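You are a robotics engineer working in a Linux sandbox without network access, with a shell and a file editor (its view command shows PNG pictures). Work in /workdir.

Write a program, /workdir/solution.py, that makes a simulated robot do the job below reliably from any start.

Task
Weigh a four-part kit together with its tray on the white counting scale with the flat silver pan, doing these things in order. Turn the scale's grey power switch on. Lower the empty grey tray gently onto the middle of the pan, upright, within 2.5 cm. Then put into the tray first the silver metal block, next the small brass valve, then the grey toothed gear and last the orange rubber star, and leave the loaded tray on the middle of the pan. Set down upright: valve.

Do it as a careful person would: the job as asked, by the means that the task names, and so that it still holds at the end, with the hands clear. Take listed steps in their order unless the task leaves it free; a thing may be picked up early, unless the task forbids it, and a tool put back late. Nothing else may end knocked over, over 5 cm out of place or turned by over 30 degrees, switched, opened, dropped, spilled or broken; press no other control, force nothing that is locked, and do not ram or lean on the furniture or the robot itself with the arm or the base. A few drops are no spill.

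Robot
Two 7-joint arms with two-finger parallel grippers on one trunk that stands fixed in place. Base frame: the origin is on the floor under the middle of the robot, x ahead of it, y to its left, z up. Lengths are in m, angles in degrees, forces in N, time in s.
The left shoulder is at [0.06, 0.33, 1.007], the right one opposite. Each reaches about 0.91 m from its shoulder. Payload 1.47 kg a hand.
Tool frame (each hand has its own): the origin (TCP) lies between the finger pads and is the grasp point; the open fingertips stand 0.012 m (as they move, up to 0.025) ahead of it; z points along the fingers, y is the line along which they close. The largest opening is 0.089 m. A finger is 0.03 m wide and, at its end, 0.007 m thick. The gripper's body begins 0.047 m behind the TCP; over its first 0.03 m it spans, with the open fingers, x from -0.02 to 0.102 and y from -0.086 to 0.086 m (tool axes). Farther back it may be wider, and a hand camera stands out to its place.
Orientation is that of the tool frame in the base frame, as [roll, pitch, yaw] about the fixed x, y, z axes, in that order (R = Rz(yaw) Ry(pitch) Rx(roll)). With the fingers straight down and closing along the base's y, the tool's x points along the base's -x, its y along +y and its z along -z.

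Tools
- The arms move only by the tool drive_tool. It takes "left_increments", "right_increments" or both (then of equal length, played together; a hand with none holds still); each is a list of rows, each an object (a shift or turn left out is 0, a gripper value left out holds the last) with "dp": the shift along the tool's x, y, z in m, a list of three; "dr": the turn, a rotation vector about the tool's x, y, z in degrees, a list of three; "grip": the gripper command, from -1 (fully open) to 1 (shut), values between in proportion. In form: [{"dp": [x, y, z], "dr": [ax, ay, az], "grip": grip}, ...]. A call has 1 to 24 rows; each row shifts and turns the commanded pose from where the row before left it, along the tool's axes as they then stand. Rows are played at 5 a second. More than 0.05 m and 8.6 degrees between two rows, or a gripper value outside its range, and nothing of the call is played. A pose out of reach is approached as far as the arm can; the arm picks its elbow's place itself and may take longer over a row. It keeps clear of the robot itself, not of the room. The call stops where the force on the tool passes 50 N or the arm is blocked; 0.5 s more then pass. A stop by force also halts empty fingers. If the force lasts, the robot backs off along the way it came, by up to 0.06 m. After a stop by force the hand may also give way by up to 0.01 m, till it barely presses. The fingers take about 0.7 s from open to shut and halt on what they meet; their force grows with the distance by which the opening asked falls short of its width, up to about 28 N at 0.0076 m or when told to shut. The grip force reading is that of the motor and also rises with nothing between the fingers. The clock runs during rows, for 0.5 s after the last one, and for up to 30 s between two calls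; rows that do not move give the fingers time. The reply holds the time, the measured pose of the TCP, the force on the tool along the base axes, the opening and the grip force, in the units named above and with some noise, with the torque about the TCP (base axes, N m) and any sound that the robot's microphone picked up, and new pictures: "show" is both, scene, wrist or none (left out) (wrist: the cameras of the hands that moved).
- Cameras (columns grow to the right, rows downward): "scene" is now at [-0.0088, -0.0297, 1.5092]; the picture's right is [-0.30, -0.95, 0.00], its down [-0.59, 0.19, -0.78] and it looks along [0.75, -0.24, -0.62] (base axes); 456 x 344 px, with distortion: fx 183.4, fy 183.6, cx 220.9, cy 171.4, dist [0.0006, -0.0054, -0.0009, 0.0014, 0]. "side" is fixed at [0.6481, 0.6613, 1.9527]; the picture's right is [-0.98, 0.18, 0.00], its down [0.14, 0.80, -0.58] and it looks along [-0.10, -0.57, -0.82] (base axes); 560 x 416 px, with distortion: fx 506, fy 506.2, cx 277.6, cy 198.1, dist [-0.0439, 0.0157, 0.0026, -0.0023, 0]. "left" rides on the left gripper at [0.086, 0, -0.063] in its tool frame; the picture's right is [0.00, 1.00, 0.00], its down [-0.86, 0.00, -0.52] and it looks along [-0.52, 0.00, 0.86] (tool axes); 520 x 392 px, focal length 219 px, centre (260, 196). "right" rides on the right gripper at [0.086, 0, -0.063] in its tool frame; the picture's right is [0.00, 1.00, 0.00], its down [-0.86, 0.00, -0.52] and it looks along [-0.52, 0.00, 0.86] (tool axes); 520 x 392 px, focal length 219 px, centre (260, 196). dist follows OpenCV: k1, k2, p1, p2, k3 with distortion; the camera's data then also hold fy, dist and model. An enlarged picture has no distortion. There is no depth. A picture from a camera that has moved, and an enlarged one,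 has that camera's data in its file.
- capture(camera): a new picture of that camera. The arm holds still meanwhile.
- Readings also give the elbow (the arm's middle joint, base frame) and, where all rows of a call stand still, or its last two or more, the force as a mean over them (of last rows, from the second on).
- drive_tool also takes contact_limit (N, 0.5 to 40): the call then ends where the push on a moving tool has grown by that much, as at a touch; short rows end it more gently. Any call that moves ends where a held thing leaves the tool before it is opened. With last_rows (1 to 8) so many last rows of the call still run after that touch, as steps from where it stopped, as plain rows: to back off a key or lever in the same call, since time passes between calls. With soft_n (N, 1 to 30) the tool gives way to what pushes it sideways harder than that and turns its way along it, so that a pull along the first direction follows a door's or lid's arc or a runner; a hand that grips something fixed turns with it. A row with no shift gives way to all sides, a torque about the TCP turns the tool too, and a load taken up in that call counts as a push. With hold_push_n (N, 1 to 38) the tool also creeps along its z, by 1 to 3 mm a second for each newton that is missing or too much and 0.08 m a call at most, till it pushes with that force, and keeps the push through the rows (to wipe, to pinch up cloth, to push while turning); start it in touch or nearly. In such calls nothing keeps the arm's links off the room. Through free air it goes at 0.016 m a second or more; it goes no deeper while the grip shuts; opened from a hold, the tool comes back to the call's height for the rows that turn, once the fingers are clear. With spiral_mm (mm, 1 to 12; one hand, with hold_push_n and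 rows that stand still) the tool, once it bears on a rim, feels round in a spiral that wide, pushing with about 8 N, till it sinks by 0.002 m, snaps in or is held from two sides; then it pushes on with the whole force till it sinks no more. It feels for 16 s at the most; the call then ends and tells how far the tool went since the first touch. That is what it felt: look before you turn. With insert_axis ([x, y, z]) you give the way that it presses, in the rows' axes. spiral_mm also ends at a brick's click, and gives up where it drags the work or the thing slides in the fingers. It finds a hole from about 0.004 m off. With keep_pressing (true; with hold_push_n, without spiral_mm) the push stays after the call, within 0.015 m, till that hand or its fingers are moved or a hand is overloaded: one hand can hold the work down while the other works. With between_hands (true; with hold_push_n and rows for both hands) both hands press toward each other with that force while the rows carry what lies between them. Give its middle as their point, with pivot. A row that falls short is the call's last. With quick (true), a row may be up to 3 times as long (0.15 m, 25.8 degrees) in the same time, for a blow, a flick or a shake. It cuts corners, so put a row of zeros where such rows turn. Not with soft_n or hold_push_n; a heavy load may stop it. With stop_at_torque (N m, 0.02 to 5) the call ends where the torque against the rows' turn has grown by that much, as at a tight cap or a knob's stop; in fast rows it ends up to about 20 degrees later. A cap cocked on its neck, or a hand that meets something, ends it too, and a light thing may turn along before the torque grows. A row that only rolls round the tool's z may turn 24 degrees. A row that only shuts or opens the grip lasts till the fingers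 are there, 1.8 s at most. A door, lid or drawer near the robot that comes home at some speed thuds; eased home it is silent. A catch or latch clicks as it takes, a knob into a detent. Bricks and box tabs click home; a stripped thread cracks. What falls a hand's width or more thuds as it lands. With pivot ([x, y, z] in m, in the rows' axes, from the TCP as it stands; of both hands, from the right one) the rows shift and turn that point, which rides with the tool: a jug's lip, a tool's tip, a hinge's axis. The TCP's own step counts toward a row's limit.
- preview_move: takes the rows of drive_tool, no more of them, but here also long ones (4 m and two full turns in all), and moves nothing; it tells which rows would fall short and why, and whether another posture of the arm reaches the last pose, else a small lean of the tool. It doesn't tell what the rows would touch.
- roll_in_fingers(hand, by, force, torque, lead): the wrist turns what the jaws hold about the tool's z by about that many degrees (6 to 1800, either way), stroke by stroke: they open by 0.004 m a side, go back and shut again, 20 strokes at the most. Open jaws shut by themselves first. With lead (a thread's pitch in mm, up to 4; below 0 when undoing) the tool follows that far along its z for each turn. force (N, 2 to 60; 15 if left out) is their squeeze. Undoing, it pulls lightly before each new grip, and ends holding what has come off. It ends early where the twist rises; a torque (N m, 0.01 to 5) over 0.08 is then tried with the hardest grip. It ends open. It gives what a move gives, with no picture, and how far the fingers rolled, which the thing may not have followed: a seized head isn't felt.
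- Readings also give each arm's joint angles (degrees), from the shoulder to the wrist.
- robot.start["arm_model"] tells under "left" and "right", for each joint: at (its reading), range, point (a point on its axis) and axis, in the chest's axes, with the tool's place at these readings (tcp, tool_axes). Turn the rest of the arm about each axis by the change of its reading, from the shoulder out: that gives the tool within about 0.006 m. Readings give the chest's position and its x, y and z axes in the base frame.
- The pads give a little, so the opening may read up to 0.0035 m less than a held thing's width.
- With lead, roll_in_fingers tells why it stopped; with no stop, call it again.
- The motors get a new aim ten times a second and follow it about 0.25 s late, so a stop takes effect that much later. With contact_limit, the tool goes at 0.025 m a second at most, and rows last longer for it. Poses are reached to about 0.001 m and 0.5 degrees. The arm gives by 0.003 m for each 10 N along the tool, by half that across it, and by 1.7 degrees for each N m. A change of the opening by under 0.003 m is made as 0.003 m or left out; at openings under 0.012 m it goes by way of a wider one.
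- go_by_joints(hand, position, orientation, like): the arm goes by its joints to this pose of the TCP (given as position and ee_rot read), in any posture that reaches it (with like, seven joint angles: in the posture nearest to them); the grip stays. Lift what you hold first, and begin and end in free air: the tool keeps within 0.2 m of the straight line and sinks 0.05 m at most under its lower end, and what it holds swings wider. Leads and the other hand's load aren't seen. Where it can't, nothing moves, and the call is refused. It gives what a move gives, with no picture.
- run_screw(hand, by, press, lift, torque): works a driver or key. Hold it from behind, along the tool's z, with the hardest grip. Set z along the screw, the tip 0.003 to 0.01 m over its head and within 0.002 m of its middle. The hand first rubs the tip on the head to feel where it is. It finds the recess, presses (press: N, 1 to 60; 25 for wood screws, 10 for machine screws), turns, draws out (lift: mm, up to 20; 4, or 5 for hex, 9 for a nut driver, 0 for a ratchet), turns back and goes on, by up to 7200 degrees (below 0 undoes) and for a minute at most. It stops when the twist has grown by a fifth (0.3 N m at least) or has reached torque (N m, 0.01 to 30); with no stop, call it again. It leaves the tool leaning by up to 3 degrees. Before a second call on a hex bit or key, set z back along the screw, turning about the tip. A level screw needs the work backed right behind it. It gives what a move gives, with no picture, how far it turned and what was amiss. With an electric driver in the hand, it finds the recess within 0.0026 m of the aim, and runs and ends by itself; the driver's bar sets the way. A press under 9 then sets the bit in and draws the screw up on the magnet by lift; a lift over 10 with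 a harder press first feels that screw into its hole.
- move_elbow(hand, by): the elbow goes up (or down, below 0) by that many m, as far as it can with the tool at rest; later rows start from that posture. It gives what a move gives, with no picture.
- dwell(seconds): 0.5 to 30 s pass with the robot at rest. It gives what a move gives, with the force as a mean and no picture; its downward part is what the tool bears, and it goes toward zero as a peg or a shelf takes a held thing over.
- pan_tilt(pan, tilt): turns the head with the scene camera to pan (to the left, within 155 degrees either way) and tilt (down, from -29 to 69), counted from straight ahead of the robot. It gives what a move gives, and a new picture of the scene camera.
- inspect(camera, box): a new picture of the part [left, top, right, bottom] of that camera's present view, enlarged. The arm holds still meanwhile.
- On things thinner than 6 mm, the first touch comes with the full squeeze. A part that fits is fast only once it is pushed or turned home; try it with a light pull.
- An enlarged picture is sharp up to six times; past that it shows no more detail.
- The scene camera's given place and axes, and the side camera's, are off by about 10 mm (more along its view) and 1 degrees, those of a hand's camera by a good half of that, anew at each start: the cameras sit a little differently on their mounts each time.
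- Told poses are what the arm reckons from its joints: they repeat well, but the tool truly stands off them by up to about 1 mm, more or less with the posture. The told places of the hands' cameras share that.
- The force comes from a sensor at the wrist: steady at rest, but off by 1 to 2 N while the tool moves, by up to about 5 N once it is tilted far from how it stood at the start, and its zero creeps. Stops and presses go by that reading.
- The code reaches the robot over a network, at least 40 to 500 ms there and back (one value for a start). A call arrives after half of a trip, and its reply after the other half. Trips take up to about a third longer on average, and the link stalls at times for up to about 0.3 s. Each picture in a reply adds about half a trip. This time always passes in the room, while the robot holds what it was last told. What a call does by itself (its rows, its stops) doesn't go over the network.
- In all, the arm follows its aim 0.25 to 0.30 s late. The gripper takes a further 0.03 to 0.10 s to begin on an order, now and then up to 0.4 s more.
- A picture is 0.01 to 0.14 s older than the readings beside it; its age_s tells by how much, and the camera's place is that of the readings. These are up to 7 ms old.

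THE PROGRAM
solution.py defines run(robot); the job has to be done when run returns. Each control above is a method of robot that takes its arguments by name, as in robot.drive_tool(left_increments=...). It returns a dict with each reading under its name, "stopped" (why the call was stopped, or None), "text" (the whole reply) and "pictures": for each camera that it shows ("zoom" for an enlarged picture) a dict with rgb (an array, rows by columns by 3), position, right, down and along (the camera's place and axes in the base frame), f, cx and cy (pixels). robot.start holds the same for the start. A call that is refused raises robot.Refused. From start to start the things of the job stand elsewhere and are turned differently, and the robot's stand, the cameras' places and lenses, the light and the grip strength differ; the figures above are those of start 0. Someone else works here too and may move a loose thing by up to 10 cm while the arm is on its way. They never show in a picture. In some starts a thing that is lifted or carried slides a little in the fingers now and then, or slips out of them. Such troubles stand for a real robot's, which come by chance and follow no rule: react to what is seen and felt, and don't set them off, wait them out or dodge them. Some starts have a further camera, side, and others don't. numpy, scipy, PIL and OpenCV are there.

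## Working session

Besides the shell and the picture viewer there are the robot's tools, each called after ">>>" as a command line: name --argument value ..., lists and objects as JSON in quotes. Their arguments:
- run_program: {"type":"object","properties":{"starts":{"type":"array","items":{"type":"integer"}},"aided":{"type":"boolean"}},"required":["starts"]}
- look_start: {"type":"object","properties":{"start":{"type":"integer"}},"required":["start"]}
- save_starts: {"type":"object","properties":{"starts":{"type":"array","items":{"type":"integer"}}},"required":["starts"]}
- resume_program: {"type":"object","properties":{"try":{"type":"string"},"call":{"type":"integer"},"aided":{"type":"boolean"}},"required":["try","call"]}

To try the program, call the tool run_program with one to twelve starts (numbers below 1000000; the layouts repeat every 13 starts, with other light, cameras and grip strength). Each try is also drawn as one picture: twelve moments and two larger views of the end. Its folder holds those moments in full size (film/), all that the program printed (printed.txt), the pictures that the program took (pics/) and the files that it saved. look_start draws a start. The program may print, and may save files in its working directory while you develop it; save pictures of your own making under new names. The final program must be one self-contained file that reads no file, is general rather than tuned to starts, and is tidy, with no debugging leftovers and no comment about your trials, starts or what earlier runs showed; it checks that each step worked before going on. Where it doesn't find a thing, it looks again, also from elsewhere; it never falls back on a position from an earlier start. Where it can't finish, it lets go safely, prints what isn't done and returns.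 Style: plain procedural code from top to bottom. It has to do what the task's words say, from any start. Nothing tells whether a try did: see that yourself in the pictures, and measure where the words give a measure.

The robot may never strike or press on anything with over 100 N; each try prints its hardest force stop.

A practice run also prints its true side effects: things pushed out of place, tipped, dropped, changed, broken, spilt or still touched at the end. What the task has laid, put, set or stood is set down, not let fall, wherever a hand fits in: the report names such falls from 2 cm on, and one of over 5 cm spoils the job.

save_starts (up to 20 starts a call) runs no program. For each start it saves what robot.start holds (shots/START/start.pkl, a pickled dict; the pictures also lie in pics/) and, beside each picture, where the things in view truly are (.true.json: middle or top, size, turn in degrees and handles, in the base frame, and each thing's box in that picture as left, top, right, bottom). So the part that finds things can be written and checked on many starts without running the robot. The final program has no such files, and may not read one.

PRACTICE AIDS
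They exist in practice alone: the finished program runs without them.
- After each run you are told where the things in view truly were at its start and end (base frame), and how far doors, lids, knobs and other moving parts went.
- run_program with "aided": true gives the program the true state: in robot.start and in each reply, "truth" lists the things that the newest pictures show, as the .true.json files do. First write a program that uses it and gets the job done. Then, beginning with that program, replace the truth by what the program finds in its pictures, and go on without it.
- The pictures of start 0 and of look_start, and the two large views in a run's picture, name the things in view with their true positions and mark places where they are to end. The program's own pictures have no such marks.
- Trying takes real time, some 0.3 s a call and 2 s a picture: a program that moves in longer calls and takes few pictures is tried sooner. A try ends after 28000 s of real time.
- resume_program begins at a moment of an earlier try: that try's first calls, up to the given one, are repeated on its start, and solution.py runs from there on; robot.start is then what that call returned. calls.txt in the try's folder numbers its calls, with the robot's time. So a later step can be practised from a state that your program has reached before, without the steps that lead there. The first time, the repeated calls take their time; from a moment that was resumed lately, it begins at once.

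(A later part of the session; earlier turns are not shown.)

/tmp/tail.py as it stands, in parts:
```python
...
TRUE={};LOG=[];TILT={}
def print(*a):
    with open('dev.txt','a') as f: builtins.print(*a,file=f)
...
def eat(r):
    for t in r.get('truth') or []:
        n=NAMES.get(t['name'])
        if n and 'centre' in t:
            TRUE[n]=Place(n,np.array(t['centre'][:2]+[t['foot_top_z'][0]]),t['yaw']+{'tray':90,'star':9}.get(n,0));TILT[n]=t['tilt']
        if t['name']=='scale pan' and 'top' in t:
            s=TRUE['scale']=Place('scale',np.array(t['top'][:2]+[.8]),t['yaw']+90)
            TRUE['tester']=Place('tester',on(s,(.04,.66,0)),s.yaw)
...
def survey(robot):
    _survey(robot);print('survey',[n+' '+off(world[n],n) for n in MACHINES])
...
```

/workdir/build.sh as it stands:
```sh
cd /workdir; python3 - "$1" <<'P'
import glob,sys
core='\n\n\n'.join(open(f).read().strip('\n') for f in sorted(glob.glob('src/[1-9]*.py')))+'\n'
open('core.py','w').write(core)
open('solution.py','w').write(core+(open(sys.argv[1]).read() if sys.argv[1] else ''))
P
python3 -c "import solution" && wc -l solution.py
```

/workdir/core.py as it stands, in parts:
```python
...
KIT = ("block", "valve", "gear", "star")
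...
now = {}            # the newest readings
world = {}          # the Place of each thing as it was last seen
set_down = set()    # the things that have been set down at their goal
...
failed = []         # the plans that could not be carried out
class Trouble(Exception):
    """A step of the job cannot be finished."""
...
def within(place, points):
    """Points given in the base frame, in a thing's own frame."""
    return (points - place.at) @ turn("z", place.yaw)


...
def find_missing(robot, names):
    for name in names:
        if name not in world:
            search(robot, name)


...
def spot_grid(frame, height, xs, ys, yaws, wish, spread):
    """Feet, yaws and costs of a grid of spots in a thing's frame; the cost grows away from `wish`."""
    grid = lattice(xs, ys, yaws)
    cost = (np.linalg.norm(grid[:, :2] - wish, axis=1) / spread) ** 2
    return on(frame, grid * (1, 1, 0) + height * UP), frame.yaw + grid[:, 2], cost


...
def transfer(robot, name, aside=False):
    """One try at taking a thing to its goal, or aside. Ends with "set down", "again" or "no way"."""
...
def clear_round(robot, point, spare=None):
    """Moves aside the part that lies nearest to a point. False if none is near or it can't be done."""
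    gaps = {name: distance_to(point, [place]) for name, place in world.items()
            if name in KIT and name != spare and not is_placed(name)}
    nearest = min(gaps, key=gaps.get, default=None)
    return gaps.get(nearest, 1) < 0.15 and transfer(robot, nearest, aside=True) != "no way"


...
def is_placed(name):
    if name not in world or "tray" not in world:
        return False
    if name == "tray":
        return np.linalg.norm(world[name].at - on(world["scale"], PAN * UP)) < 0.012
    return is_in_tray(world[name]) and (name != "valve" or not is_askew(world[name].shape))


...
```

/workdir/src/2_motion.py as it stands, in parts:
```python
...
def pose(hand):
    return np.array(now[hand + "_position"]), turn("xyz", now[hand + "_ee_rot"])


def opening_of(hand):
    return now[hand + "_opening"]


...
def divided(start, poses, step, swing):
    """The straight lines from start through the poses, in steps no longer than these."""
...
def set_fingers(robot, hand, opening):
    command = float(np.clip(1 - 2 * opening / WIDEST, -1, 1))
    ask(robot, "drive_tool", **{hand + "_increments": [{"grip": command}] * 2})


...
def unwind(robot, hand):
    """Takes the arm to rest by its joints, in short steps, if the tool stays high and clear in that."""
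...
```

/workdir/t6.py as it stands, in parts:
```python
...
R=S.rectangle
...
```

```bash
cd /workdir; cat dev_drop.py
cat > dev_valve.py <<'E'


# ---- dev only: drops the valve again and again, and sees whether the job gets it back
import random
ARMED=[];HOME=[]
_drive=drive;_spots=spots_for
def drive(robot,hand,poses,step=.045,swing=8.,**o):
    if ARMED and step==.025:
        way=divided(pose(hand),poses,step,swing);d=np.cumsum([0]+[np.linalg.norm(a[0]-b[0]) for a,b in zip(way,way[1:])])
        k=min(int(np.searchsorted(d,ARMED.pop())),len(way)-4)
        _drive(robot,hand,way[:k+1],step,swing)
        if opening_of(hand)>.01:
            set_fingers(robot,hand,opening_of(hand)+.006);print('DROPPED at',within(world['scale'],pose(hand)[0]).round(3));set_fingers(robot,hand,0)
        return 'the held thing left the tool'
    return _drive(robot,hand,poses,step,swing,**o)
def spots_for(name,aside):
    if aside=='home': return spot_grid(HOME[0]._replace(yaw=0),0,np.linspace(-.03,.03,7),np.linspace(-.03,.03,7),range(0,360,30),(0,0),.01)
    return _spots(name,aside)
def run(robot):
    global KIT
    now.update(robot.start);eat(robot.start);R=random.Random(robot.start['pictures']['scene']['position'][0])
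    try:
        survey(robot);find_missing(robot,('tray',)+KIT);HOME.append(world['valve'])
        transfer(robot,'tray');set_down.add('tray')
        for k in range(4):
            ARMED.append(R.uniform(.08,.36));print('CYCLE',k,now['clock'])
            for _ in range(8):
                find_missing(robot,('tray','valve'))
                if 'valve' in set_down and is_placed('valve'): break
                set_down.discard('valve');r=transfer(robot,'valve')
                print('STATE',r,world.get('valve',[0])[0],within(world['scale'],TRUE['valve'].at).round(3),'tilt',TILT['valve'])
                if r=='set down': set_down.add('valve')
                elif r=='no way' and transfer(robot,'valve',aside=True)=='no way' and not clear_round(robot,world['valve'].at,spare='valve'): raise Trouble('no hand')
            else: raise Trouble('too many')
            set_down.discard('valve');ARMED.clear()
            if k<3: transfer(robot,'valve',aside='home')
        print('Done')
    except Trouble as t: print('Stopped',t,within(world['scale'],TRUE['valve'].at).round(3),'tilt',TILT['valve'])
    finally: pickle.dump(dict(log=LOG,mounts=mounts),open('log.pkl','wb'))
E
cat dev_log.py dev_valve.py > /tmp/tail.py; sh build.sh /tmp/tail.py
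```

```text
# ---- dev only: let things go on the way, to practise finding them as they land
DROPS=DROPLIST
_carry=carry
def carry(robot,name,plan):
    global RNG
    if 'RNG' not in globals(): RNG=np.random.default_rng(int(abs(robot.start['pictures']['scene']['position'][0])*1e6))
    if name not in DROPS or plan.put is plan.pick: return _carry(robot,name,plan)
    DROPS.remove(name);hand=plan.hand
    shift(robot,hand,0.01*UP,0.005)
    way=divided(pose(hand),carrying_way(name,plan,pose(hand)),.025,6.)
    k=int(RNG.uniform(.25,.97)*len(way));k=max(k,4)
    if drive(robot,hand,way[:k-3],.03,7.): return False
    rows=rows_through(hand,way[k-3:k+1],.03,7.)
    rows[0]['dr']=list(np.array(rows[0]['dr'])+(0,RNG.uniform(-2,2),0))
    rows[1]['grip']=float(np.clip(1-2*(plan.grip.width+.005)/WIDEST,-1,1))
    ask(robot,'drive_tool',**{hand+'_increments':rows})
    set_fingers(robot,hand,0)
    print('DROPPED',name,k,len(way),pose(hand)[0],opening_of(hand))
    return False
1448 solution.py
```

>>> run_program --starts '[117,118,119,120,121,122,123,125,126,127]' --aided true

```text
start 117: the program ran to its end; ended at 552 s after 265 calls; force stops 0; side effects: poppet tipped; poppet was dropped, not set down; poppet valve was let fall 5 cm into its place; picture: runs/029_start117/film.png
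truly, at the start (base frame, m): counting scale power switch middle [0.526, 0.003, 0.843], turned to 0.0 degrees (shut 0.0, open 90.0); counting tray middle [0.533, -0.415, 0.82], turned -90.0 degrees; scale pan top [0.68, -0.1, 0.926], turned -90.0 degrees; valve block middle [0.722, 0.265, 0.822], turned 153.0 degrees; counting tray top [0.533, -0.415, 0.804], turned -90.0 degrees; poppet valve middle [0.749, 0.143, 0.82], turned -168.0 degrees; hardened pump gear middle [0.621, 0.274, 0.809], turned 180.0 degrees; coupling spider middle [0.517, 0.237, 0.807], turned 91.0 degrees; counting scale tare button middle [0.529, -0.095, 0.84], slid to -0.0 (shut 0.0, open 0.004); counting scale sample button middle [0.529, -0.155, 0.84], slid to -0.0 (shut 0.0, open 0.004); scale pan middle [0.68, -0.1, 0.921], slid to -0.0 (shut 0.0, open 0.005)
truly, at the end (base frame, m): counting scale power switch middle [0.526, 0.003, 0.843], turned to 0.0 degrees (shut 0.0, open 90.0); counting tray middle [0.679, -0.099, 0.946], turned 1.0 degrees; scale pan top [0.68, -0.1, 0.926], turned -90.0 degrees; valve block middle [0.579, 0.19, 0.822], turned 150.0 degrees; counting tray top [0.679, -0.099, 0.93], turned 1.0 degrees; poppet valve middle [0.789, 0.091, 0.816], turned -132.0 degrees; hardened pump gear middle [0.621, 0.274, 0.809], turned 180.0 degrees; coupling spider middle [0.517, 0.237, 0.807], turned 91.0 degrees; length gauge probe middle [0.7, -0.82, 1.099], slid to 0.0 (shut 0.0, open 0.08)
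truly, parts that move: counting scale power switch turns from 0 (shut) to 90 (open) degrees: 0 at the start, 0 to 0 on the way, 0 at the end; counting scale tare button slides from 0 (shut) to 4 (open) mm: -0 at the start, -0 to -0 on the way, -0 at the end; counting scale sample button slides from 0 (shut) to 4 (open) mm: -0 at the start, -0 to -0 on the way, -0 at the end; scale pan slides from 0 (shut) to 5 (open) mm: -0 at the start, -0 to 0.2 on the way, 0.1 at the end; air decay tester sealing pad slides from 0 (shut) to 80 (open) mm: 0 at the start, 0 to 0 on the way, 0 at the end; length gauge probe slides from 0 (shut) to 80 (open) mm: 0 at the start, 0 to 0 on the way, 0 at the end; length gauge power switch turns from 0 (shut) to 90 (open) degrees: 0 at the start, 0 to 0 on the way, 0 at the end; poppet stem slides from 0 (shut) to 8 (open) mm: -0 at the start, -0 to -0 on the way, -0 at the end

start 118: the program ran to its end; ended at 713 s after 311 calls; force stops 0; side effects: poppet tipped; poppet on the floor; poppet was dropped, not set down; picture: runs/029_start118/film.png
truly, at the start (base frame, m): counting scale power switch middle [0.576, 0.053, 0.843], turned to 0.0 degrees (shut 0.0, open 90.0); counting tray middle [0.811, -0.376, 0.82], turned -90.0 degrees; scale pan top [0.73, -0.05, 0.926], turned -90.0 degrees; valve block middle [0.753, 0.212, 0.822], turned 131.0 degrees; counting tray top [0.811, -0.376, 0.804], turned -90.0 degrees; poppet valve middle [0.52, -0.055, 0.82], turned -162.0 degrees; hardened pump gear middle [0.601, 0.375, 0.809], turned 7.0 degrees; coupling spider middle [0.528, 0.295, 0.807], turned -154.0 degrees; poppet stem middle [0.52, -0.055, 0.854], slid to -0.0 (shut 0.0, open 0.008);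 counting scale sample button middle [0.579, -0.105, 0.84], slid to -0.0 (shut 0.0, open 0.004); counting scale tare button middle [0.579, -0.045, 0.84], slid to -0.0 (shut 0.0, open 0.004)
truly, at the end (base frame, m): counting scale power switch middle [0.576, 0.053, 0.843], turned to 0.0 degrees (shut 0.0, open 90.0); counting tray middle [0.727, -0.05, 0.946], turned 0.0 degrees; scale pan top [0.73, -0.05, 0.926], turned -90.0 degrees; valve block middle [0.753, 0.212, 0.822], turned 131.0 degrees; counting tray top [0.727, -0.05, 0.93], turned 0.0 degrees; poppet valve middle [-0.052, 0.396, 0.016], turned 170.0 degrees; hardened pump gear middle [0.601, 0.375, 0.809], turned 7.0 degrees; coupling spider middle [0.528, 0.295, 0.807], turned -154.0 degrees; silencer middle [0.86, 0.236, 0.827], turned 90.0 degrees; scale pan middle [0.73, -0.05, 0.921], slid to 0.0001 (shut 0.0, open 0.005); shop rag middle [1.024, 0.276, 0.805], its own corners [[1.073, 0.223, 0.801], [1.075, 0.228, 0.802], [1.076, 0.233, 0.803], [1.063, 0.228, 0.806]], 28% lying open; counting scale tare button middle [0.579, -0.045, 0.84], slid to -0.0 (shut 0.0, open 0.004); coils drawer middle [0.683, 0.15, 0.659], slid to 0.0 (shut 0.0, open 0.359); counting scale sample button middle [0.579, -0.105, 0.84], slid to -0.0 (shut 0.0, open 0.004); air decay tester sealing pad middle [0.77, 0.61, 1.06], slid to 0.0 (shut 0.0, open 0.08)
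truly, parts that move: counting scale power switch turns from 0 (shut) to 90 (open) degrees: 0 at the start, 0 to 0 on the way, 0 at the end; poppet stem slides from 0 (shut) to 8 (open) mm: -0 at the start, -0 to -0 on the way, -0 at the end; counting scale sample button slides from 0 (shut) to 4 (open) mm: -0 at the start, -0 to -0 on the way, -0 at the end; counting scale tare button slides from 0 (shut) to 4 (open) mm: -0 at the start, -0 to -0 on the way, -0 at the end; scale pan slides from 0 (shut) to 5 (open) mm: -0 at the start, -0 to 0.2 on the way, 0.1 at the end; length gauge power switch turns from 0 (shut) to 90 (open) degrees: 0 at the start, 0 to 0 on the way, 0 at the end; length gauge probe slides from 0 (shut) to 80 (open) mm: 0 at the start, 0 to 0 on the way, 0 at the end; coils drawer slides from 0 (shut) to 359 (open) mm: 0 at the start, 0 to 0 on the way, 0 at the end

start 119: the program ran to its end; ended at 1549 s after 591 calls; force stops 0; side effects: poppet tipped; poppet was dropped, not set down; poppet valve was let fall 75 cm into its place; picture: runs/029_start119/film.png
truly, at the start (base frame, m): counting scale power switch middle [0.426, -0.147, 0.843], turned to 0.0 degrees (shut 0.0, open 90.0); counting tray middle [0.486, -0.548, 0.82], turned -90.0 degrees; scale pan top [0.58, -0.25, 0.926], turned -90.0 degrees; valve block middle [0.374, -0.051, 0.822], turned 60.0 degrees; counting tray top [0.486, -0.548, 0.804], turned -90.0 degrees; poppet valve middle [0.436, 0.21, 0.82], turned 98.0 degrees; hardened pump gear middle [0.39, 0.329, 0.809], turned 89.0 degrees; coupling spider middle [0.631, -0.051, 0.807], turned -54.0 degrees; counting scale sample button middle [0.429, -0.305, 0.84], slid to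 -0.0 (shut 0.0, open 0.004); scale pan middle [0.58, -0.25, 0.921], slid to -0.0 (shut 0.0, open 0.005); counting scale tare button middle [0.429, -0.245, 0.84], slid to -0.0 (shut 0.0, open 0.004); poppet stem middle [0.436, 0.21, 0.854], slid to -0.0 (shut 0.0, open 0.008); silencer middle [0.678, 0.07, 0.827], turned 90.0 degrees
truly, at the end (base frame, m): counting scale power switch middle [0.426, -0.147, 0.843], turned to 0.0 degrees (shut 0.0, open 90.0); counting tray middle [0.58, -0.252, 0.946], turned 0.0 degrees; scale pan top [0.58, -0.25, 0.926], turned -90.0 degrees; valve block middle [0.481, 0.059, 0.822], turned -60.0 degrees; counting tray top [0.58, -0.252, 0.93], turned 0.0 degrees; poppet valve middle [0.19, 0.009, 0.062], turned -110.0 degrees; hardened pump gear middle [0.39, 0.329, 0.809], turned 89.0 degrees; coupling spider middle [0.631, -0.051, 0.807], turned -54.0 degrees; silencer middle [0.678, 0.07, 0.827], turned 90.0 degrees; scale pan middle [0.58, -0.25, 0.921], slid to 0.0001 (shut 0.0, open 0.005); shop rag middle [0.874, 0.076, 0.805], its own corners [[0.923, 0.023, 0.801], [0.925, 0.028, 0.802], [0.926, 0.033, 0.803], [0.913, 0.028, 0.806]], 28% lying open; coils drawer middle [0.533, -0.05, 0.659], slid to 0.0 (shut 0.0, open 0.359); counting scale tare button middle [0.429, -0.245, 0.84], slid to -0.0 (shut 0.0, open 0.004); counting scale sample button middle [0.429, -0.305, 0.84], slid to -0.0 (shut 0.0, open 0.004); air decay tester sealing pad middle [0.62, 0.41, 1.06], slid to 0.0 (shut 0.0, open 0.08)
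truly, parts that move: counting scale power switch turns from 0 (shut) to 90 (open) degrees: 0 at the start, 0 to 0 on the way, 0 at the end; counting scale sample button slides from 0 (shut) to 4 (open) mm: -0 at the start, -0 to -0 on the way, -0 at the end; scale pan slides from 0 (shut) to 5 (open) mm: -0 at the start, -0 to 0.2 on the way, 0.1 at the end; counting scale tare button slides from 0 (shut) to 4 (open) mm: -0 at the start, -0 to -0 on the way, -0 at the end; poppet stem slides from 0 (shut) to 8 (open) mm: -0 at the start, -0 to 8 on the way, -0 at the end; air decay tester sealing pad slides from 0 (shut) to 80 (open) mm: 0 at the start, 0 to 0 on the way, 0 at the end; air decay tester test button slides from 0 (shut) to 4 (open) mm: -0 at the start, -0 to -0 on the way, -0 at the end; length gauge power switch turns from 0 (shut) to 90 (open) degrees: 0 at the start, 0 to 0 on the way, 0 at the end

start 120: the program ran to its end; ended at 976 s after 525 calls; force stops 0; side effects: poppet was dropped, not set down; picture: runs/029_start120/film.png
truly, at the start (base frame, m): counting scale power switch middle [0.444, -0.37, 0.843], turned to 0.0 degrees (shut 0.0, open 90.0); counting tray middle [0.142, -0.675, 0.82], turned -135.0 degrees; scale pan top [0.481, -0.552, 0.926], turned -135.0 degrees; valve block middle [0.63, -0.2, 0.822], turned -169.0 degrees; counting tray top [0.142, -0.675, 0.804], turned -135.0 degrees; poppet valve middle [0.566, -0.274, 0.82], turned 47.0 degrees; hardened pump gear middle [0.704, -0.099, 0.809], turned 13.0 degrees; coupling spider middle [0.651, -0.418, 0.807], turned -61.0 degrees; scale pan middle [0.481, -0.552, 0.921], slid to -0.0 (shut 0.0, open 0.005); counting scale sample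 button middle [0.335, -0.484, 0.84], slid to -0.0 (shut 0.0, open 0.004); counting scale tare button middle [0.377, -0.441, 0.84], slid to -0.0 (shut 0.0, open 0.004); poppet stem middle [0.566, -0.274, 0.854], slid to -0.0 (shut 0.0, open 0.008)
truly, at the end (base frame, m): counting scale power switch middle [0.444, -0.37, 0.843], turned to 0.0 degrees (shut 0.0, open 90.0); counting tray middle [0.481, -0.553, 0.946], turned -45.0 degrees; scale pan top [0.481, -0.552, 0.926], turned -135.0 degrees; valve block middle [0.63, -0.2, 0.822], turned -169.0 degrees; counting tray top [0.481, -0.553, 0.93], turned -45.0 degrees; poppet valve middle [0.546, -0.549, 0.95], turned 45.0 degrees; hardened pump gear middle [0.704, -0.099, 0.809], turned 13.0 degrees; coupling spider middle [0.651, -0.418, 0.807], turned -61.0 degrees; poppet stem middle [0.546, -0.549, 0.984], slid to -0.0 (shut 0.0, open 0.008); scale pan middle [0.481, -0.552, 0.921], slid to 0.0002 (shut 0.0, open 0.005); counting scale tare button middle [0.377, -0.441, 0.84], slid to -0.0 (shut 0.0, open 0.004); counting scale sample button middle [0.335, -0.484, 0.84], slid to -0.0 (shut 0.0, open 0.004)
truly, parts that move: counting scale power switch turns from 0 (shut) to 90 (open) degrees: 0 at the start, 0 to 0 on the way, 0 at the end; scale pan slides from 0 (shut) to 5 (open) mm: -0 at the start, -0 to 0.2 on the way, 0.2 at the end; counting scale sample button slides from 0 (shut) to 4 (open) mm: -0 at the start, -0 to -0 on the way, -0 at the end; counting scale tare button slides from 0 (shut) to 4 (open) mm: -0 at the start, -0 to -0 on the way, -0 at the end; poppet stem slides from 0 (shut) to 8 (open) mm: -0 at the start, -0 to -0 on the way, -0 at the end; length gauge power switch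 turns from 0 (shut) to 90 (open) degrees: 0 at the start, 0 to 0 on the way, 0 at the end; length gauge probe slides from 0 (shut) to 80 (open) mm: 0 at the start, 0 to 0 on the way, 0 at the end; coils drawer slides from 0 (shut) to 359 (open) mm: 0 at the start, 0 to 0 on the way, 0 at the end

start 121: the program ran to its end; ended at 1190 s after 651 calls; force stops 0; side effects: none; picture: runs/029_start121/film.png
truly, at the start (base frame, m): counting scale power switch middle [0.476, 0.053, 0.843], turned to 0.0 degrees (shut 0.0, open 90.0); counting tray middle [0.502, -0.303, 0.82], turned -90.0 degrees; scale pan top [0.63, -0.05, 0.926], turned -90.0 degrees; valve block middle [0.712, 0.172, 0.822], turned -100.0 degrees; counting tray top [0.502, -0.303, 0.804], turned -90.0 degrees; poppet valve middle [0.66, 0.285, 0.82], turned 120.0 degrees; hardened pump gear middle [0.481, 0.576, 0.809], turned -101.0 degrees; coupling spider middle [0.612, 0.165, 0.807], turned -47.0 degrees; counting scale sample button middle [0.479, -0.105, 0.84], slid to -0.0 (shut 0.0, open 0.004); counting scale tare button middle [0.479, -0.045, 0.84], slid to -0.0 (shut 0.0, open 0.004); scale pan middle [0.63, -0.05, 0.921], slid to -0.0 (shut 0.0, open 0.005)
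truly, at the end (base frame, m): counting scale power switch middle [0.476, 0.053, 0.843], turned to 0.0 degrees (shut 0.0, open 90.0); counting tray middle [0.63, -0.05, 0.946], turned 0.0 degrees; scale pan top [0.63, -0.05, 0.926], turned -90.0 degrees; valve block middle [0.712, 0.172, 0.822], turned -100.0 degrees; counting tray top [0.63, -0.05, 0.93], turned 0.0 degrees; poppet valve middle [0.674, -0.005, 0.95], turned 129.0 degrees; hardened pump gear middle [0.481, 0.576, 0.809], turned -101.0 degrees; coupling spider middle [0.612, 0.165, 0.807], turned -47.0 degrees; poppet stem middle [0.674, -0.005, 0.984], slid to -0.0 (shut 0.0, open 0.008); scale pan middle [0.63, -0.05, 0.921], slid to 0.0002 (shut 0.0, open 0.005); counting scale sample button middle [0.479, -0.105, 0.84], slid to -0.0 (shut 0.0, open 0.004); counting scale tare button middle [0.479, -0.045, 0.84], slid to -0.0 (shut 0.0, open 0.004); air decay tester sealing pad middle [0.67, 0.61, 1.06], slid to 0.0 (shut 0.0, open 0.08)
truly, parts that move: counting scale power switch turns from 0 (shut) to 90 (open) degrees: 0 at the start, 0 to 0 on the way, 0 at the end; counting scale sample button slides from 0 (shut) to 4 (open) mm: -0 at the start, -0 to -0 on the way, -0 at the end; counting scale tare button slides from 0 (shut) to 4 (open) mm: -0 at the start, -0 to -0 on the way, -0 at the end; scale pan slides from 0 (shut) to 5 (open) mm: -0 at the start, -0 to 0.2 on the way, 0.2 at the end; air decay tester sealing pad slides from 0 (shut) to 80 (open) mm: 0 at the start, 0 to 0 on the way, 0 at the end; length gauge power switch turns from 0 (shut) to 90 (open) degrees: 0 at the start, 0 to 0 on the way, 0 at the end; coils drawer slides from 0 (shut) to 359 (open) mm: 0 at the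 start, 0 to 0 on the way, 0 at the end; poppet stem slides from 0 (shut) to 8 (open) mm: -0 at the start, -0 to -0 on the way, -0 at the end

start 122: the program ran to its end; ended at 1240 s after 668 calls; force stops 0; side effects: poppet was dropped, not set down; poppet valve was let fall 7 cm into its place; picture: runs/029_start122/film.png
truly, at the start (base frame, m): counting scale power switch middle [0.526, 0.053, 0.843], turned to 0.0 degrees (shut 0.0, open 90.0); counting tray middle [0.742, -0.388, 0.82], turned -90.0 degrees; scale pan top [0.68, -0.05, 0.926], turned -90.0 degrees; valve block middle [0.524, 0.148, 0.822], turned -127.0 degrees; counting tray top [0.742, -0.388, 0.804], turned -90.0 degrees; poppet valve middle [0.61, 0.165, 0.82], turned -53.0 degrees; hardened pump gear middle [0.465, 0.355, 0.809], turned -14.0 degrees; coupling spider middle [0.719, 0.21, 0.807], turned -109.0 degrees; counting scale tare button middle [0.529, -0.045, 0.84], slid to -0.0 (shut 0.0, open 0.004); counting scale sample button middle [0.529, -0.105, 0.84], slid to -0.0 (shut 0.0, open 0.004); poppet stem middle [0.61, 0.165, 0.854], slid to -0.0 (shut 0.0, open 0.008); scale pan middle [0.68, -0.05, 0.921], slid to -0.0 (shut 0.0, open 0.005)
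truly, at the end (base frame, m): counting scale power switch middle [0.526, 0.053, 0.843], turned to 0.0 degrees (shut 0.0, open 90.0); counting tray middle [0.68, -0.051, 0.946], turned 0.0 degrees; scale pan top [0.68, -0.05, 0.926], turned -90.0 degrees; valve block middle [0.524, 0.148, 0.822], turned -127.0 degrees; counting tray top [0.68, -0.051, 0.93], turned 0.0 degrees; poppet valve middle [0.724, -0.002, 0.95], turned -89.0 degrees; hardened pump gear middle [0.465, 0.355, 0.809], turned -14.0 degrees; coupling spider middle [0.719, 0.21, 0.807], turned -109.0 degrees; scale pan middle [0.68, -0.05, 0.921], slid to 0.0002 (shut 0.0, open 0.005); poppet stem middle [0.724, -0.002, 0.984], slid to -0.0 (shut 0.0, open 0.008); counting scale sample button middle [0.529, -0.105, 0.84], slid to -0.0 (shut 0.0, open 0.004); counting scale tare button middle [0.529, -0.045, 0.84], slid to -0.0 (shut 0.0, open 0.004)
truly, parts that move: counting scale power switch turns from 0 (shut) to 90 (open) degrees: 0 at the start, 0 to 0 on the way, 0 at the end; counting scale tare button slides from 0 (shut) to 4 (open) mm: -0 at the start, -0 to -0 on the way, -0 at the end; counting scale sample button slides from 0 (shut) to 4 (open) mm: -0 at the start, -0 to -0 on the way, -0 at the end; poppet stem slides from 0 (shut) to 8 (open) mm: -0 at the start, -0 to 8 on the way, -0 at the end; scale pan slides from 0 (shut) to 5 (open) mm: -0 at the start, -0 to 0.3 on the way, 0.2 at the end; air decay tester sealing pad slides from 0 (shut) to 80 (open) mm: 0 at the start, 0 to 0 on the way, 0 at the end; length gauge power switch turns from 0 (shut) to 90 (open) degrees: 0 at the start, 0 to 0 on the way, 0 at the end; length gauge probe slides from 0 (shut) to 80 (open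) mm: 0 at the start, 0 to 0 on the way, 0 at the end

start 123: the program ran to its end; ended at 1036 s after 464 calls; force stops 0; side effects: poppet tipped; poppet on the floor; poppet was dropped, not set down; picture: runs/029_start123/film.png
truly, at the start (base frame, m): counting scale power switch middle [0.444, -0.37, 0.843], turned to 0.0 degrees (shut 0.0, open 90.0); counting tray middle [0.324, -0.807, 0.82], turned -135.0 degrees; scale pan top [0.481, -0.552, 0.926], turned -135.0 degrees; valve block middle [0.779, -0.246, 0.822], turned -71.0 degrees; counting tray top [0.324, -0.807, 0.804], turned -135.0 degrees; poppet valve middle [0.553, -0.266, 0.82], turned -14.0 degrees; hardened pump gear middle [0.619, -0.108, 0.809], turned 138.0 degrees; coupling spider middle [0.672, -0.409, 0.807], turned -101.0 degrees; scale pan middle [0.481, -0.552, 0.921], slid to -0.0 (shut 0.0, open 0.005); counting scale tare button middle [0.377, -0.441, 0.84], slid to -0.0 (shut 0.0, open 0.004); counting scale sample button middle [0.335, -0.484, 0.84], slid to -0.0 (shut 0.0, open 0.004); poppet stem middle [0.553, -0.266, 0.854], slid to -0.0 (shut 0.0, open 0.008)
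truly, at the end (base frame, m): counting scale power switch middle [0.444, -0.37, 0.843], turned to 0.0 degrees (shut 0.0, open 90.0); counting tray middle [0.333, -0.793, 0.82], turned -132.0 degrees; scale pan top [0.481, -0.552, 0.926], turned -135.0 degrees; valve block middle [0.779, -0.246, 0.822], turned -71.0 degrees; poppet valve middle [0.276, 0.087, 0.016], turned 11.0 degrees; hardened pump gear middle [0.619, -0.108, 0.809], turned 138.0 degrees; coupling spider middle [0.672, -0.409, 0.807], turned -101.0 degrees; silencer middle [0.78, -0.436, 0.827], turned 45.0 degrees; scale pan middle [0.481, -0.552, 0.921], slid to -0.0 (shut 0.0, open 0.005); shop rag middle [0.919, -0.529, 0.805], its own corners [[0.916, -0.602, 0.801], [0.921, -0.599, 0.802], [0.925, -0.597, 0.803], [0.913, -0.591, 0.806]], 28% lying open; counting scale tare button middle [0.377, -0.441, 0.84], slid to -0.0 (shut 0.0, open 0.004); coils drawer middle [0.589, -0.377, 0.659], slid to 0.0 (shut 0.0, open 0.359); counting scale sample button middle [0.335, -0.484, 0.84], slid to -0.0 (shut 0.0, open 0.004)
truly, parts that move: counting scale power switch turns from 0 (shut) to 90 (open) degrees: 0 at the start, 0 to 0 on the way, 0 at the end; scale pan slides from 0 (shut) to 5 (open) mm: -0 at the start, -0 to -0 on the way, -0 at the end; counting scale tare button slides from 0 (shut) to 4 (open) mm: -0 at the start, -0 to -0 on the way, -0 at the end; counting scale sample button slides from 0 (shut) to 4 (open) mm: -0 at the start, -0 to -0 on the way, -0 at the end; poppet stem slides from 0 (shut) to 8 (open) mm: -0 at the start, -0 to -0 on the way, -0 at the end; length gauge power switch turns from 0 (shut) to 90 (open) degrees: 0 at the start, 0 to 0 on the way, 0 at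 the end; length gauge probe slides from 0 (shut) to 80 (open) mm: 0 at the start, 0 to 0 on the way, 0 at the end; coils drawer slides from 0 (shut) to 359 (open) mm: 0 at the start, 0 to 0 on the way, 0 at the end

start 125: the program ran to its end; ended at 1501 s after 708 calls; force stops 0; side effects: poppet was dropped, not set down; poppet valve was let fall 6 cm into its place; picture: runs/029_start125/film.png
truly, at the start (base frame, m): counting scale power switch middle [0.476, 0.053, 0.843], turned to 0.0 degrees (shut 0.0, open 90.0); counting tray middle [0.646, -0.292, 0.82], turned -90.0 degrees; scale pan top [0.63, -0.05, 0.926], turned -90.0 degrees; valve block middle [0.482, 0.473, 0.822], turned -146.0 degrees; counting tray top [0.646, -0.292, 0.804], turned -90.0 degrees; poppet valve middle [0.542, 0.143, 0.82], turned 70.0 degrees; hardened pump gear middle [0.655, 0.262, 0.809], turned -170.0 degrees; coupling spider middle [0.565, 0.294, 0.807], turned 165.0 degrees; poppet stem middle [0.542, 0.143, 0.854], slid to -0.0 (shut 0.0, open 0.008); counting scale sample button middle [0.479, -0.105, 0.84], slid to -0.0 (shut 0.0, open 0.004); counting scale tare button middle [0.479, -0.045, 0.84], slid to -0.0 (shut 0.0, open 0.004); scale pan middle [0.63, -0.05, 0.921], slid to -0.0 (shut 0.0, open 0.005)
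truly, at the end (base frame, m): counting scale power switch middle [0.476, 0.053, 0.843], turned to 0.0 degrees (shut 0.0, open 90.0); counting tray middle [0.628, -0.051, 0.946], turned 0.0 degrees; scale pan top [0.63, -0.05, 0.926], turned -90.0 degrees; valve block middle [0.482, 0.473, 0.822], turned -146.0 degrees; counting tray top [0.628, -0.051, 0.93], turned 0.0 degrees; poppet valve middle [0.674, -0.007, 0.95], turned 127.0 degrees; hardened pump gear middle [0.655, 0.262, 0.809], turned -170.0 degrees; coupling spider middle [0.565, 0.294, 0.807], turned 165.0 degrees; poppet stem middle [0.674, -0.007, 0.984], slid to -0.0 (shut 0.0, open 0.008); scale pan middle [0.63, -0.05, 0.921], slid to 0.0002 (shut 0.0, open 0.005); counting scale sample button middle [0.479, -0.105, 0.84], slid to -0.0 (shut 0.0, open 0.004); counting scale tare button middle [0.479, -0.045, 0.84], slid to -0.0 (shut 0.0, open 0.004); air decay tester sealing pad middle [0.67, 0.61, 1.06], slid to 0.0 (shut 0.0, open 0.08)
truly, parts that move: counting scale power switch turns from 0 (shut) to 90 (open) degrees: 0 at the start, 0 to 0 on the way, 0 at the end; poppet stem slides from 0 (shut) to 8 (open) mm: -0 at the start, -0 to 7.7 on the way, -0 at the end; counting scale sample button slides from 0 (shut) to 4 (open) mm: -0 at the start, -0 to -0 on the way, -0 at the end; counting scale tare button slides from 0 (shut) to 4 (open) mm: -0 at the start, -0 to -0 on the way, -0 at the end; scale pan slides from 0 (shut) to 5 (open) mm: -0 at the start, -0 to 0.3 on the way, 0.2 at the end; air decay tester sealing pad slides from 0 (shut) to 80 (open) mm: 0 at the start, 0 to 0 on the way, 0 at the end; length gauge power switch turns from 0 (shut) to 90 (open) degrees: 0 at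 the start, 0 to 0 on the way, 0 at the end; length gauge probe slides from 0 (shut) to 80 (open) mm: 0 at the start, 0 to 0 on the way, 0 at the end

start 126: the program ran to its end; ended at 1669 s after 740 calls; force stops 0; side effects: poppet tipped; poppet on the floor; poppet was dropped, not set down; poppet valve was let fall 17 cm into its place; picture: runs/029_start126/film.png
truly, at the start (base frame, m): counting scale power switch middle [0.476, 0.003, 0.843], turned to 0.0 degrees (shut 0.0, open 90.0); counting tray middle [0.72, -0.428, 0.82], turned -90.0 degrees; scale pan top [0.63, -0.1, 0.926], turned -90.0 degrees; valve block middle [0.576, 0.255, 0.822], turned -27.0 degrees; counting tray top [0.72, -0.428, 0.804], turned -90.0 degrees; poppet valve middle [0.412, 0.336, 0.82], turned -46.0 degrees; hardened pump gear middle [0.614, 0.127, 0.809], turned -157.0 degrees; coupling spider middle [0.665, 0.285, 0.807], turned -81.0 degrees; counting scale sample button middle [0.479, -0.155, 0.84], slid to -0.0 (shut 0.0, open 0.004); poppet stem middle [0.412, 0.336, 0.854], slid to -0.0 (shut 0.0, open 0.008); counting scale tare button middle [0.479, -0.095, 0.84], slid to -0.0 (shut 0.0, open 0.004); scale pan middle [0.63, -0.1, 0.921], slid to -0.0 (shut 0.0, open 0.005)
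truly, at the end (base frame, m): counting scale power switch middle [0.476, 0.003, 0.843], turned to 0.0 degrees (shut 0.0, open 90.0); counting tray middle [0.63, -0.101, 0.946], turned 0.0 degrees; scale pan top [0.63, -0.1, 0.926], turned -90.0 degrees; valve block middle [0.576, 0.255, 0.822], turned -27.0 degrees; counting tray top [0.63, -0.101, 0.93], turned 0.0 degrees; poppet valve middle [0.542, 0.187, 0.016], turned 133.0 degrees; hardened pump gear middle [0.614, 0.127, 0.809], turned -157.0 degrees; coupling spider middle [0.665, 0.285, 0.807], turned -81.0 degrees; silencer middle [0.76, 0.184, 0.827], turned 90.0 degrees; scale pan middle [0.63, -0.1, 0.921], slid to 0.0001 (shut 0.0, open 0.005); shop rag middle [0.924, 0.226, 0.805], its own corners [[0.973, 0.173, 0.801], [0.975, 0.178, 0.802], [0.976, 0.183, 0.803], [0.963, 0.178, 0.806]], 28% lying open; counting scale tare button middle [0.479, -0.095, 0.84], slid to -0.0 (shut 0.0, open 0.004); coils drawer middle [0.583, 0.1, 0.659], slid to 0.0 (shut 0.0, open 0.359); counting scale sample button middle [0.479, -0.155, 0.84], slid to -0.0 (shut 0.0, open 0.004); length gauge probe middle [0.65, -0.82, 1.099], slid to 0.0 (shut 0.0, open 0.08); air decay tester sealing pad middle [0.67, 0.56, 1.06], slid to 0.0 (shut 0.0, open 0.08)
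truly, parts that move: counting scale power switch turns from 0 (shut) to 90 (open) degrees: 0 at the start, 0 to 0 on the way, 0 at the end; counting scale sample button slides from 0 (shut) to 4 (open) mm: -0 at the start, -0 to -0 on the way, -0 at the end; poppet stem slides from 0 (shut) to 8 (open) mm: -0 at the start, -0 to -0 on the way, -0 at the end; counting scale tare button slides from 0 (shut) to 4 (open) mm: -0 at the start, -0 to -0 on the way, -0 at the end; scale pan slides from 0 (shut) to 5 (open) mm: -0 at the start, -0 to 0.3 on the way, 0.1 at the end; air decay tester sealing pad slides from 0 (shut) to 80 (open) mm: 0 at the start, 0 to 0 on the way, 0 at the end; length gauge power switch turns from 0 (shut) to 90 (open) degrees: 0 at the start, 0 to 0 on the way, 0 at the end; length gauge probe slides from 0 (shut) to 80 (open) mm: 0 at the start, 0 to 0 on the way, 0 at the end

start 127: the program ran to its end; ended at 1100 s after 550 calls; force stops 0; side effects: none; picture: runs/029_start127/film.png
truly, at the start (base frame, m): counting scale power switch middle [0.476, 0.003, 0.843], turned to 0.0 degrees (shut 0.0, open 90.0); counting tray middle [0.593, -0.342, 0.82], turned -90.0 degrees; scale pan top [0.63, -0.1, 0.926], turned -90.0 degrees; valve block middle [0.508, 0.327, 0.822], turned -143.0 degrees; counting tray top [0.593, -0.342, 0.804], turned -90.0 degrees; poppet valve middle [0.628, 0.102, 0.82], turned 87.0 degrees; hardened pump gear middle [0.412, 0.26, 0.809], turned 90.0 degrees; coupling spider middle [0.468, 0.157, 0.807], turned -9.0 degrees; counting scale tare button middle [0.479, -0.095, 0.84], slid to -0.0 (shut 0.0, open 0.004); poppet stem middle [0.628, 0.102, 0.854], slid to -0.0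 (shut 0.0, open 0.008); scale pan middle [0.63, -0.1, 0.921], slid to -0.0 (shut 0.0, open 0.005); counting scale sample button middle [0.479, -0.155, 0.84], slid to -0.0 (shut 0.0, open 0.004)
truly, at the end (base frame, m): counting scale power switch middle [0.476, 0.003, 0.843], turned to 0.0 degrees (shut 0.0, open 90.0); counting tray middle [0.63, -0.1, 0.946], turned 0.0 degrees; scale pan top [0.63, -0.1, 0.926], turned -90.0 degrees; valve block middle [0.507, 0.329, 0.822], turned -145.0 degrees; counting tray top [0.63, -0.1, 0.93], turned 0.0 degrees; poppet valve middle [0.675, -0.056, 0.95], turned 177.0 degrees; hardened pump gear middle [0.403, 0.261, 0.809], turned 92.0 degrees; coupling spider middle [0.468, 0.157, 0.807], turned -9.0 degrees; poppet stem middle [0.675, -0.056, 0.984], slid to -0.0 (shut 0.0, open 0.008); scale pan middle [0.63, -0.1, 0.921], slid to 0.0002 (shut 0.0, open 0.005); air decay tester sealing pad middle [0.67, 0.56, 1.06], slid to 0.0 (shut 0.0, open 0.08)
truly, parts that move: counting scale power switch turns from 0 (shut) to 90 (open) degrees: 0 at the start, 0 to 0 on the way, 0 at the end; counting scale tare button slides from 0 (shut) to 4 (open) mm: -0 at the start, -0 to -0 on the way, -0 at the end; poppet stem slides from 0 (shut) to 8 (open) mm: -0 at the start, -0 to 8 on the way, -0 at the end; scale pan slides from 0 (shut) to 5 (open) mm: -0 at the start, -0 to 0.3 on the way, 0.2 at the end; counting scale sample button slides from 0 (shut) to 4 (open) mm: -0 at the start, -0 to -0 on the way, -0 at the end; air decay tester sealing pad slides from 0 (shut) to 80 (open) mm: 0 at the start, 0 to 0 on the way, 0 at the end; length gauge power switch turns from 0 (shut) to 90 (open) degrees: 0 at the start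, 0 to 0 on the way, 0 at the end; length gauge probe slides from 0 (shut) to 80 (open) mm: 0 at the start, 0 to 0 on the way, 0 at the end
```

```bash
cd /workdir; for d in runs/029*; do echo "== $d"; grep -E "DROPPED|STATE|Stopped|Done|left the tool|tray (slip|goes|could)" $d/dev.txt | grep -v "STATE set down valve.*0.13 *\] tilt 0" | sed -e 's/STATE//; s/DROPPED at/DROP/; s/ \+/ /g; s/the held thing left the tool/REAL/' | cut -c1-90; done
```

```text
== runs/029_start117
 stop 238.1 l REAL; ['heard: thud'] [0.7329, 0.0826, 1.0304] [-0.5, 0.0, 0.1] 0.0
 again valve [0.067 0.211 0. ] tilt 0
 stop 403.3 l REAL; [0.742, 0.1446, 0.9611] [-0.7, 0.7, 0.2] 0.0
 again fallen valve [ 0.111 0.19 -0.009] tilt 91
 no way fallen valve [ 0.111 0.19 -0.009] tilt 91
 no way fallen valve [ 0.111 0.19 -0.009] tilt 91
Stopped no hand [ 0.111 0.19 -0.009] tilt 91
== runs/029_start118
DROP [-0.052 0.026 0.24 ]
 again valve [-0.049 0.028 0.13 ] tilt 0
DROP [-0.091 0.021 0.244]
Stopped the valve was not found [-0.781 0.447 -0.8 ] tilt 91
== runs/029_start119
DROP [-0.071 0.296 0.231]
 again fallen valve [-0.007 0.193 0. ] tilt 91
 set down valve [-0.097 0.311 0. ] tilt 0
 stop 430.6 r REAL; [0.4834, 0.0591, 0.9722] [-0.1, 0.0, -0.3] 0.0
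 again valve [-0.096 0.311 0. ] tilt 0
 stop 510.1 r REAL; ['heard: thud'] [0.4877, 0.0518, 1.0195] [-0.2, 0.2, 0.3] 0.0
 again valve [-0.097 0.309 0. ] tilt 0
DROP [-0.089 0.337 0.228]
 again fallen valve [-0.065 0.236 -0.009] tilt 91
 stop 853.3 r REAL; [0.5259, -0.015, 0.9674] [-0.3, 0.1, -0.1] 0.0
 again fallen valve [-0.088 0.217 -0.009] tilt 91
 stop 953.9 l REAL; ['heard: thud'] [0.4737, 0.0519, 1.0208] [0.7, -0.6, 0.0] 0.0
 again leaning valve 2 [-0.391 0.259 -0.755] tilt 92
 no way leaning valve 2 [-0.391 0.259 -0.755] tilt 92
Stopped the valve was not found [-0.391 0.259 -0.755] tilt 92
== runs/029_start120
DROP [-0.017 0.116 0.238]
 again fallen valve [-0.068 0.344 -0.009] tilt 91
 set down valve [-0.097 0.272 0. ] tilt 0
DROP [-0.106 0.222 0.224]
 again valve [-0.106 0.222 0. ] tilt 0
 stop 604.2 r REAL; [0.5674, -0.2738, 0.9154] [0.1, -0.2, 0.0] 0.0
 stop 653.9 r REAL; [0.5658, -0.273, 0.9567] [0.0, 0.3, 0.3] 0.0
 again valve [-0.137 0.253 0. ] tilt 0
DROP [-0.075 0.187 0.229]
 again valve [-0.075 0.189 0. ] tilt 0
 again valve [-0.075 0.189 0. ] tilt 0
Done
== runs/029_start121
DROP [0.029 0.311 0.222]
 again valve [0.031 0.311 0. ] tilt 0
DROP [0.029 0.312 0.223]
 again valve [0.031 0.31 0. ] tilt 0
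 stop 557.0 l REAL; [0.6578, 0.2862, 0.9396] [0.0, -0.4, 0.2] 0.0
 again valve [0.034 0.342 0. ] tilt 0
 stop 731.4 l REAL; [0.6594, 0.2866, 1.0037] [-0.5, -0.2, 0.1] 0.0
 again fallen valve [-0.01 0.406 0. ] tilt 91
 set down fallen valve [-0.101 0.309 -0.001] tilt 92
 stop 867.4 r REAL; ['heard: thud'] [0.5089, 0.2605, 0.9917] [-0.1, 0.5, -0.3] 0.0
 again fallen valve [-0.206 0.311 0. ] tilt 91
 set down valve [-0.094 0.31 0. ] tilt 0
 stop 1015.9 r REAL; [0.5331, 0.2566, 0.9441] [-0.3, 0.4, -0.1] 0.0
 again valve [-0.094 0.31 0. ] tilt 0
 stop 1083.0 r REAL; [0.5352, 0.2574, 0.9459] [-0.1, 0.6, 0.7] 0.0
 again valve [-0.096 0.318 0. ] tilt 0
Done
== runs/029_start122
DROP [0.023 0.059 0.247]
 again fallen valve [0.01 0.018 0.129] tilt 91
 set down valve [-0.117 0.31 0. ] tilt 0
DROP [0.022 0.07 0.246]
 again fallen valve [0.027 0.008 0.121] tilt 91
 set down fallen valve [-0.159 0.311 -0.009] tilt 91
 set down valve [-0.099 0.33 0. ] tilt 0
DROP [0.018 0.076 0.244]
 again fallen valve [-0.016 0.039 0.121] tilt 91
 set down valve [-0.097 0.33 0. ] tilt 0
DROP [0.017 0.072 0.244]
 again valve [0.019 0.072 0.13 ] tilt 0
Done
== runs/029_start123
 stop 140.6 r REAL; ['heard: thud'] [0.3193, -0.8145, 1.0228] [-0.5, 0.1, -0.3] 0.0
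the tray slipped out
 stop 197.9 r REAL; [0.552, -0.2666, 0.972] [0.1, 0.1, -0.3] 0.0
 again valve [-0.15 0.251 0. ] tilt 0
 stop 250.8 r REAL; [0.5511, -0.2679, 0.9603] [0.4, -0.3, -0.3] 0.0
 again valve [-0.15 0.252 0. ] tilt 0
 set down valve [ 0.112 -0.229 0.004] tilt 0
DROP [-0.128 0.215 0.22 ]
 again valve [-0.127 0.215 0. ] tilt 0
 set down valve [ 0.113 -0.228 0.004] tilt 0
 again valve [-0.197 0.169 0. ] tilt 0
DROP [-0.149 0.108 0.22 ]
Stopped the valve was not found [-0.596 0.308 -0.809] tilt 91
== runs/029_start125
DROP [-0.049 0.15 0.23 ]
 again fallen valve [-0.094 0.224 -0.009] tilt 91
 set down valve [-0.101 0.288 0. ] tilt 0
DROP [0.005 0.08 0.242]
 again fallen valve [0.02 0.069 0.121] tilt 91
 set down valve [-0.098 0.289 0. ] tilt 0
DROP [-0.073 0.176 0.224]
 again fallen valve [-0.135 0.45 0. ] tilt 91
 set down fallen valve [-0.101 0.289 -0.001] tilt 92
 set down valve [-0.097 0.288 0. ] tilt 0
DROP [-0.003 0.092 0.24 ]
 again fallen valve [-0.001 0.057 0.129] tilt 91
 set down valve [-0.098 0.29 0. ] tilt 0
Done
== runs/029_start126
DROP [-0.22 0.434 0.173]
 again fallen valve [-0.145 0.291 -0.009] tilt 91
 set down valve [-0.097 0.291 0. ] tilt 0
DROP [-0.217 0.433 0.195]
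 again leaning valve 2 [-0.117 0.256 0. ] tilt 91
 set down fallen valve [-0.072 0.277 -0.001] tilt 92
 set down valve [-0.095 0.291 0. ] tilt 0
DROP [-0.128 0.297 0.231]
 again fallen valve [0.029 0.327 0. ] tilt 91
 set down valve [-0.114 0.311 0. ] tilt 0
DROP [-0.217 0.432 0.197]
Stopped the valve was not found [-0.087 0.287 -0.8 ] tilt 91
== runs/029_start127
DROP [0.027 0.09 0.242]
 again fallen valve [0.033 0.043 0.121] tilt 91
 set down valve [-0.098 0.29 0. ] tilt 0
DROP [0.014 0.146 0.232]
 again fallen valve [-0.17 0.4 0. ] tilt 91
 set down fallen valve [-0.1 0.31 -0.001] tilt 92
 stop 686.1 r REAL; [0.5128, 0.21, 0.9196] [0.4, 0.6, -0.6] 0.0
 again fallen valve [-0.107 0.289 -0.009] tilt 91
 set down valve [-0.089 0.295 0. ] tilt 0
 stop 876.1 r REAL; ['heard: thud'] [0.573, 0.1302, 1.0269] [0.0, 0.8, 0.0] 0.0
 again valve [-0.074 0.268 0. ] tilt 0
 stop 946.5 r REAL; ['heard: thud'] [0.6026, 0.0737, 1.0323] [-0.2, 1.0, -0.6] 0.0
 again valve [-0.04 0.205 0. ] tilt 0
 stop 1015.3 l REAL; [0.6348, 0.017, 1.0383] [0.7, -0.4, -0.6] 0.0
 again valve [-0.013 0.123 0.126] tilt 0
Stopped too many [0.045 0.044 0.13 ] tilt 0
```

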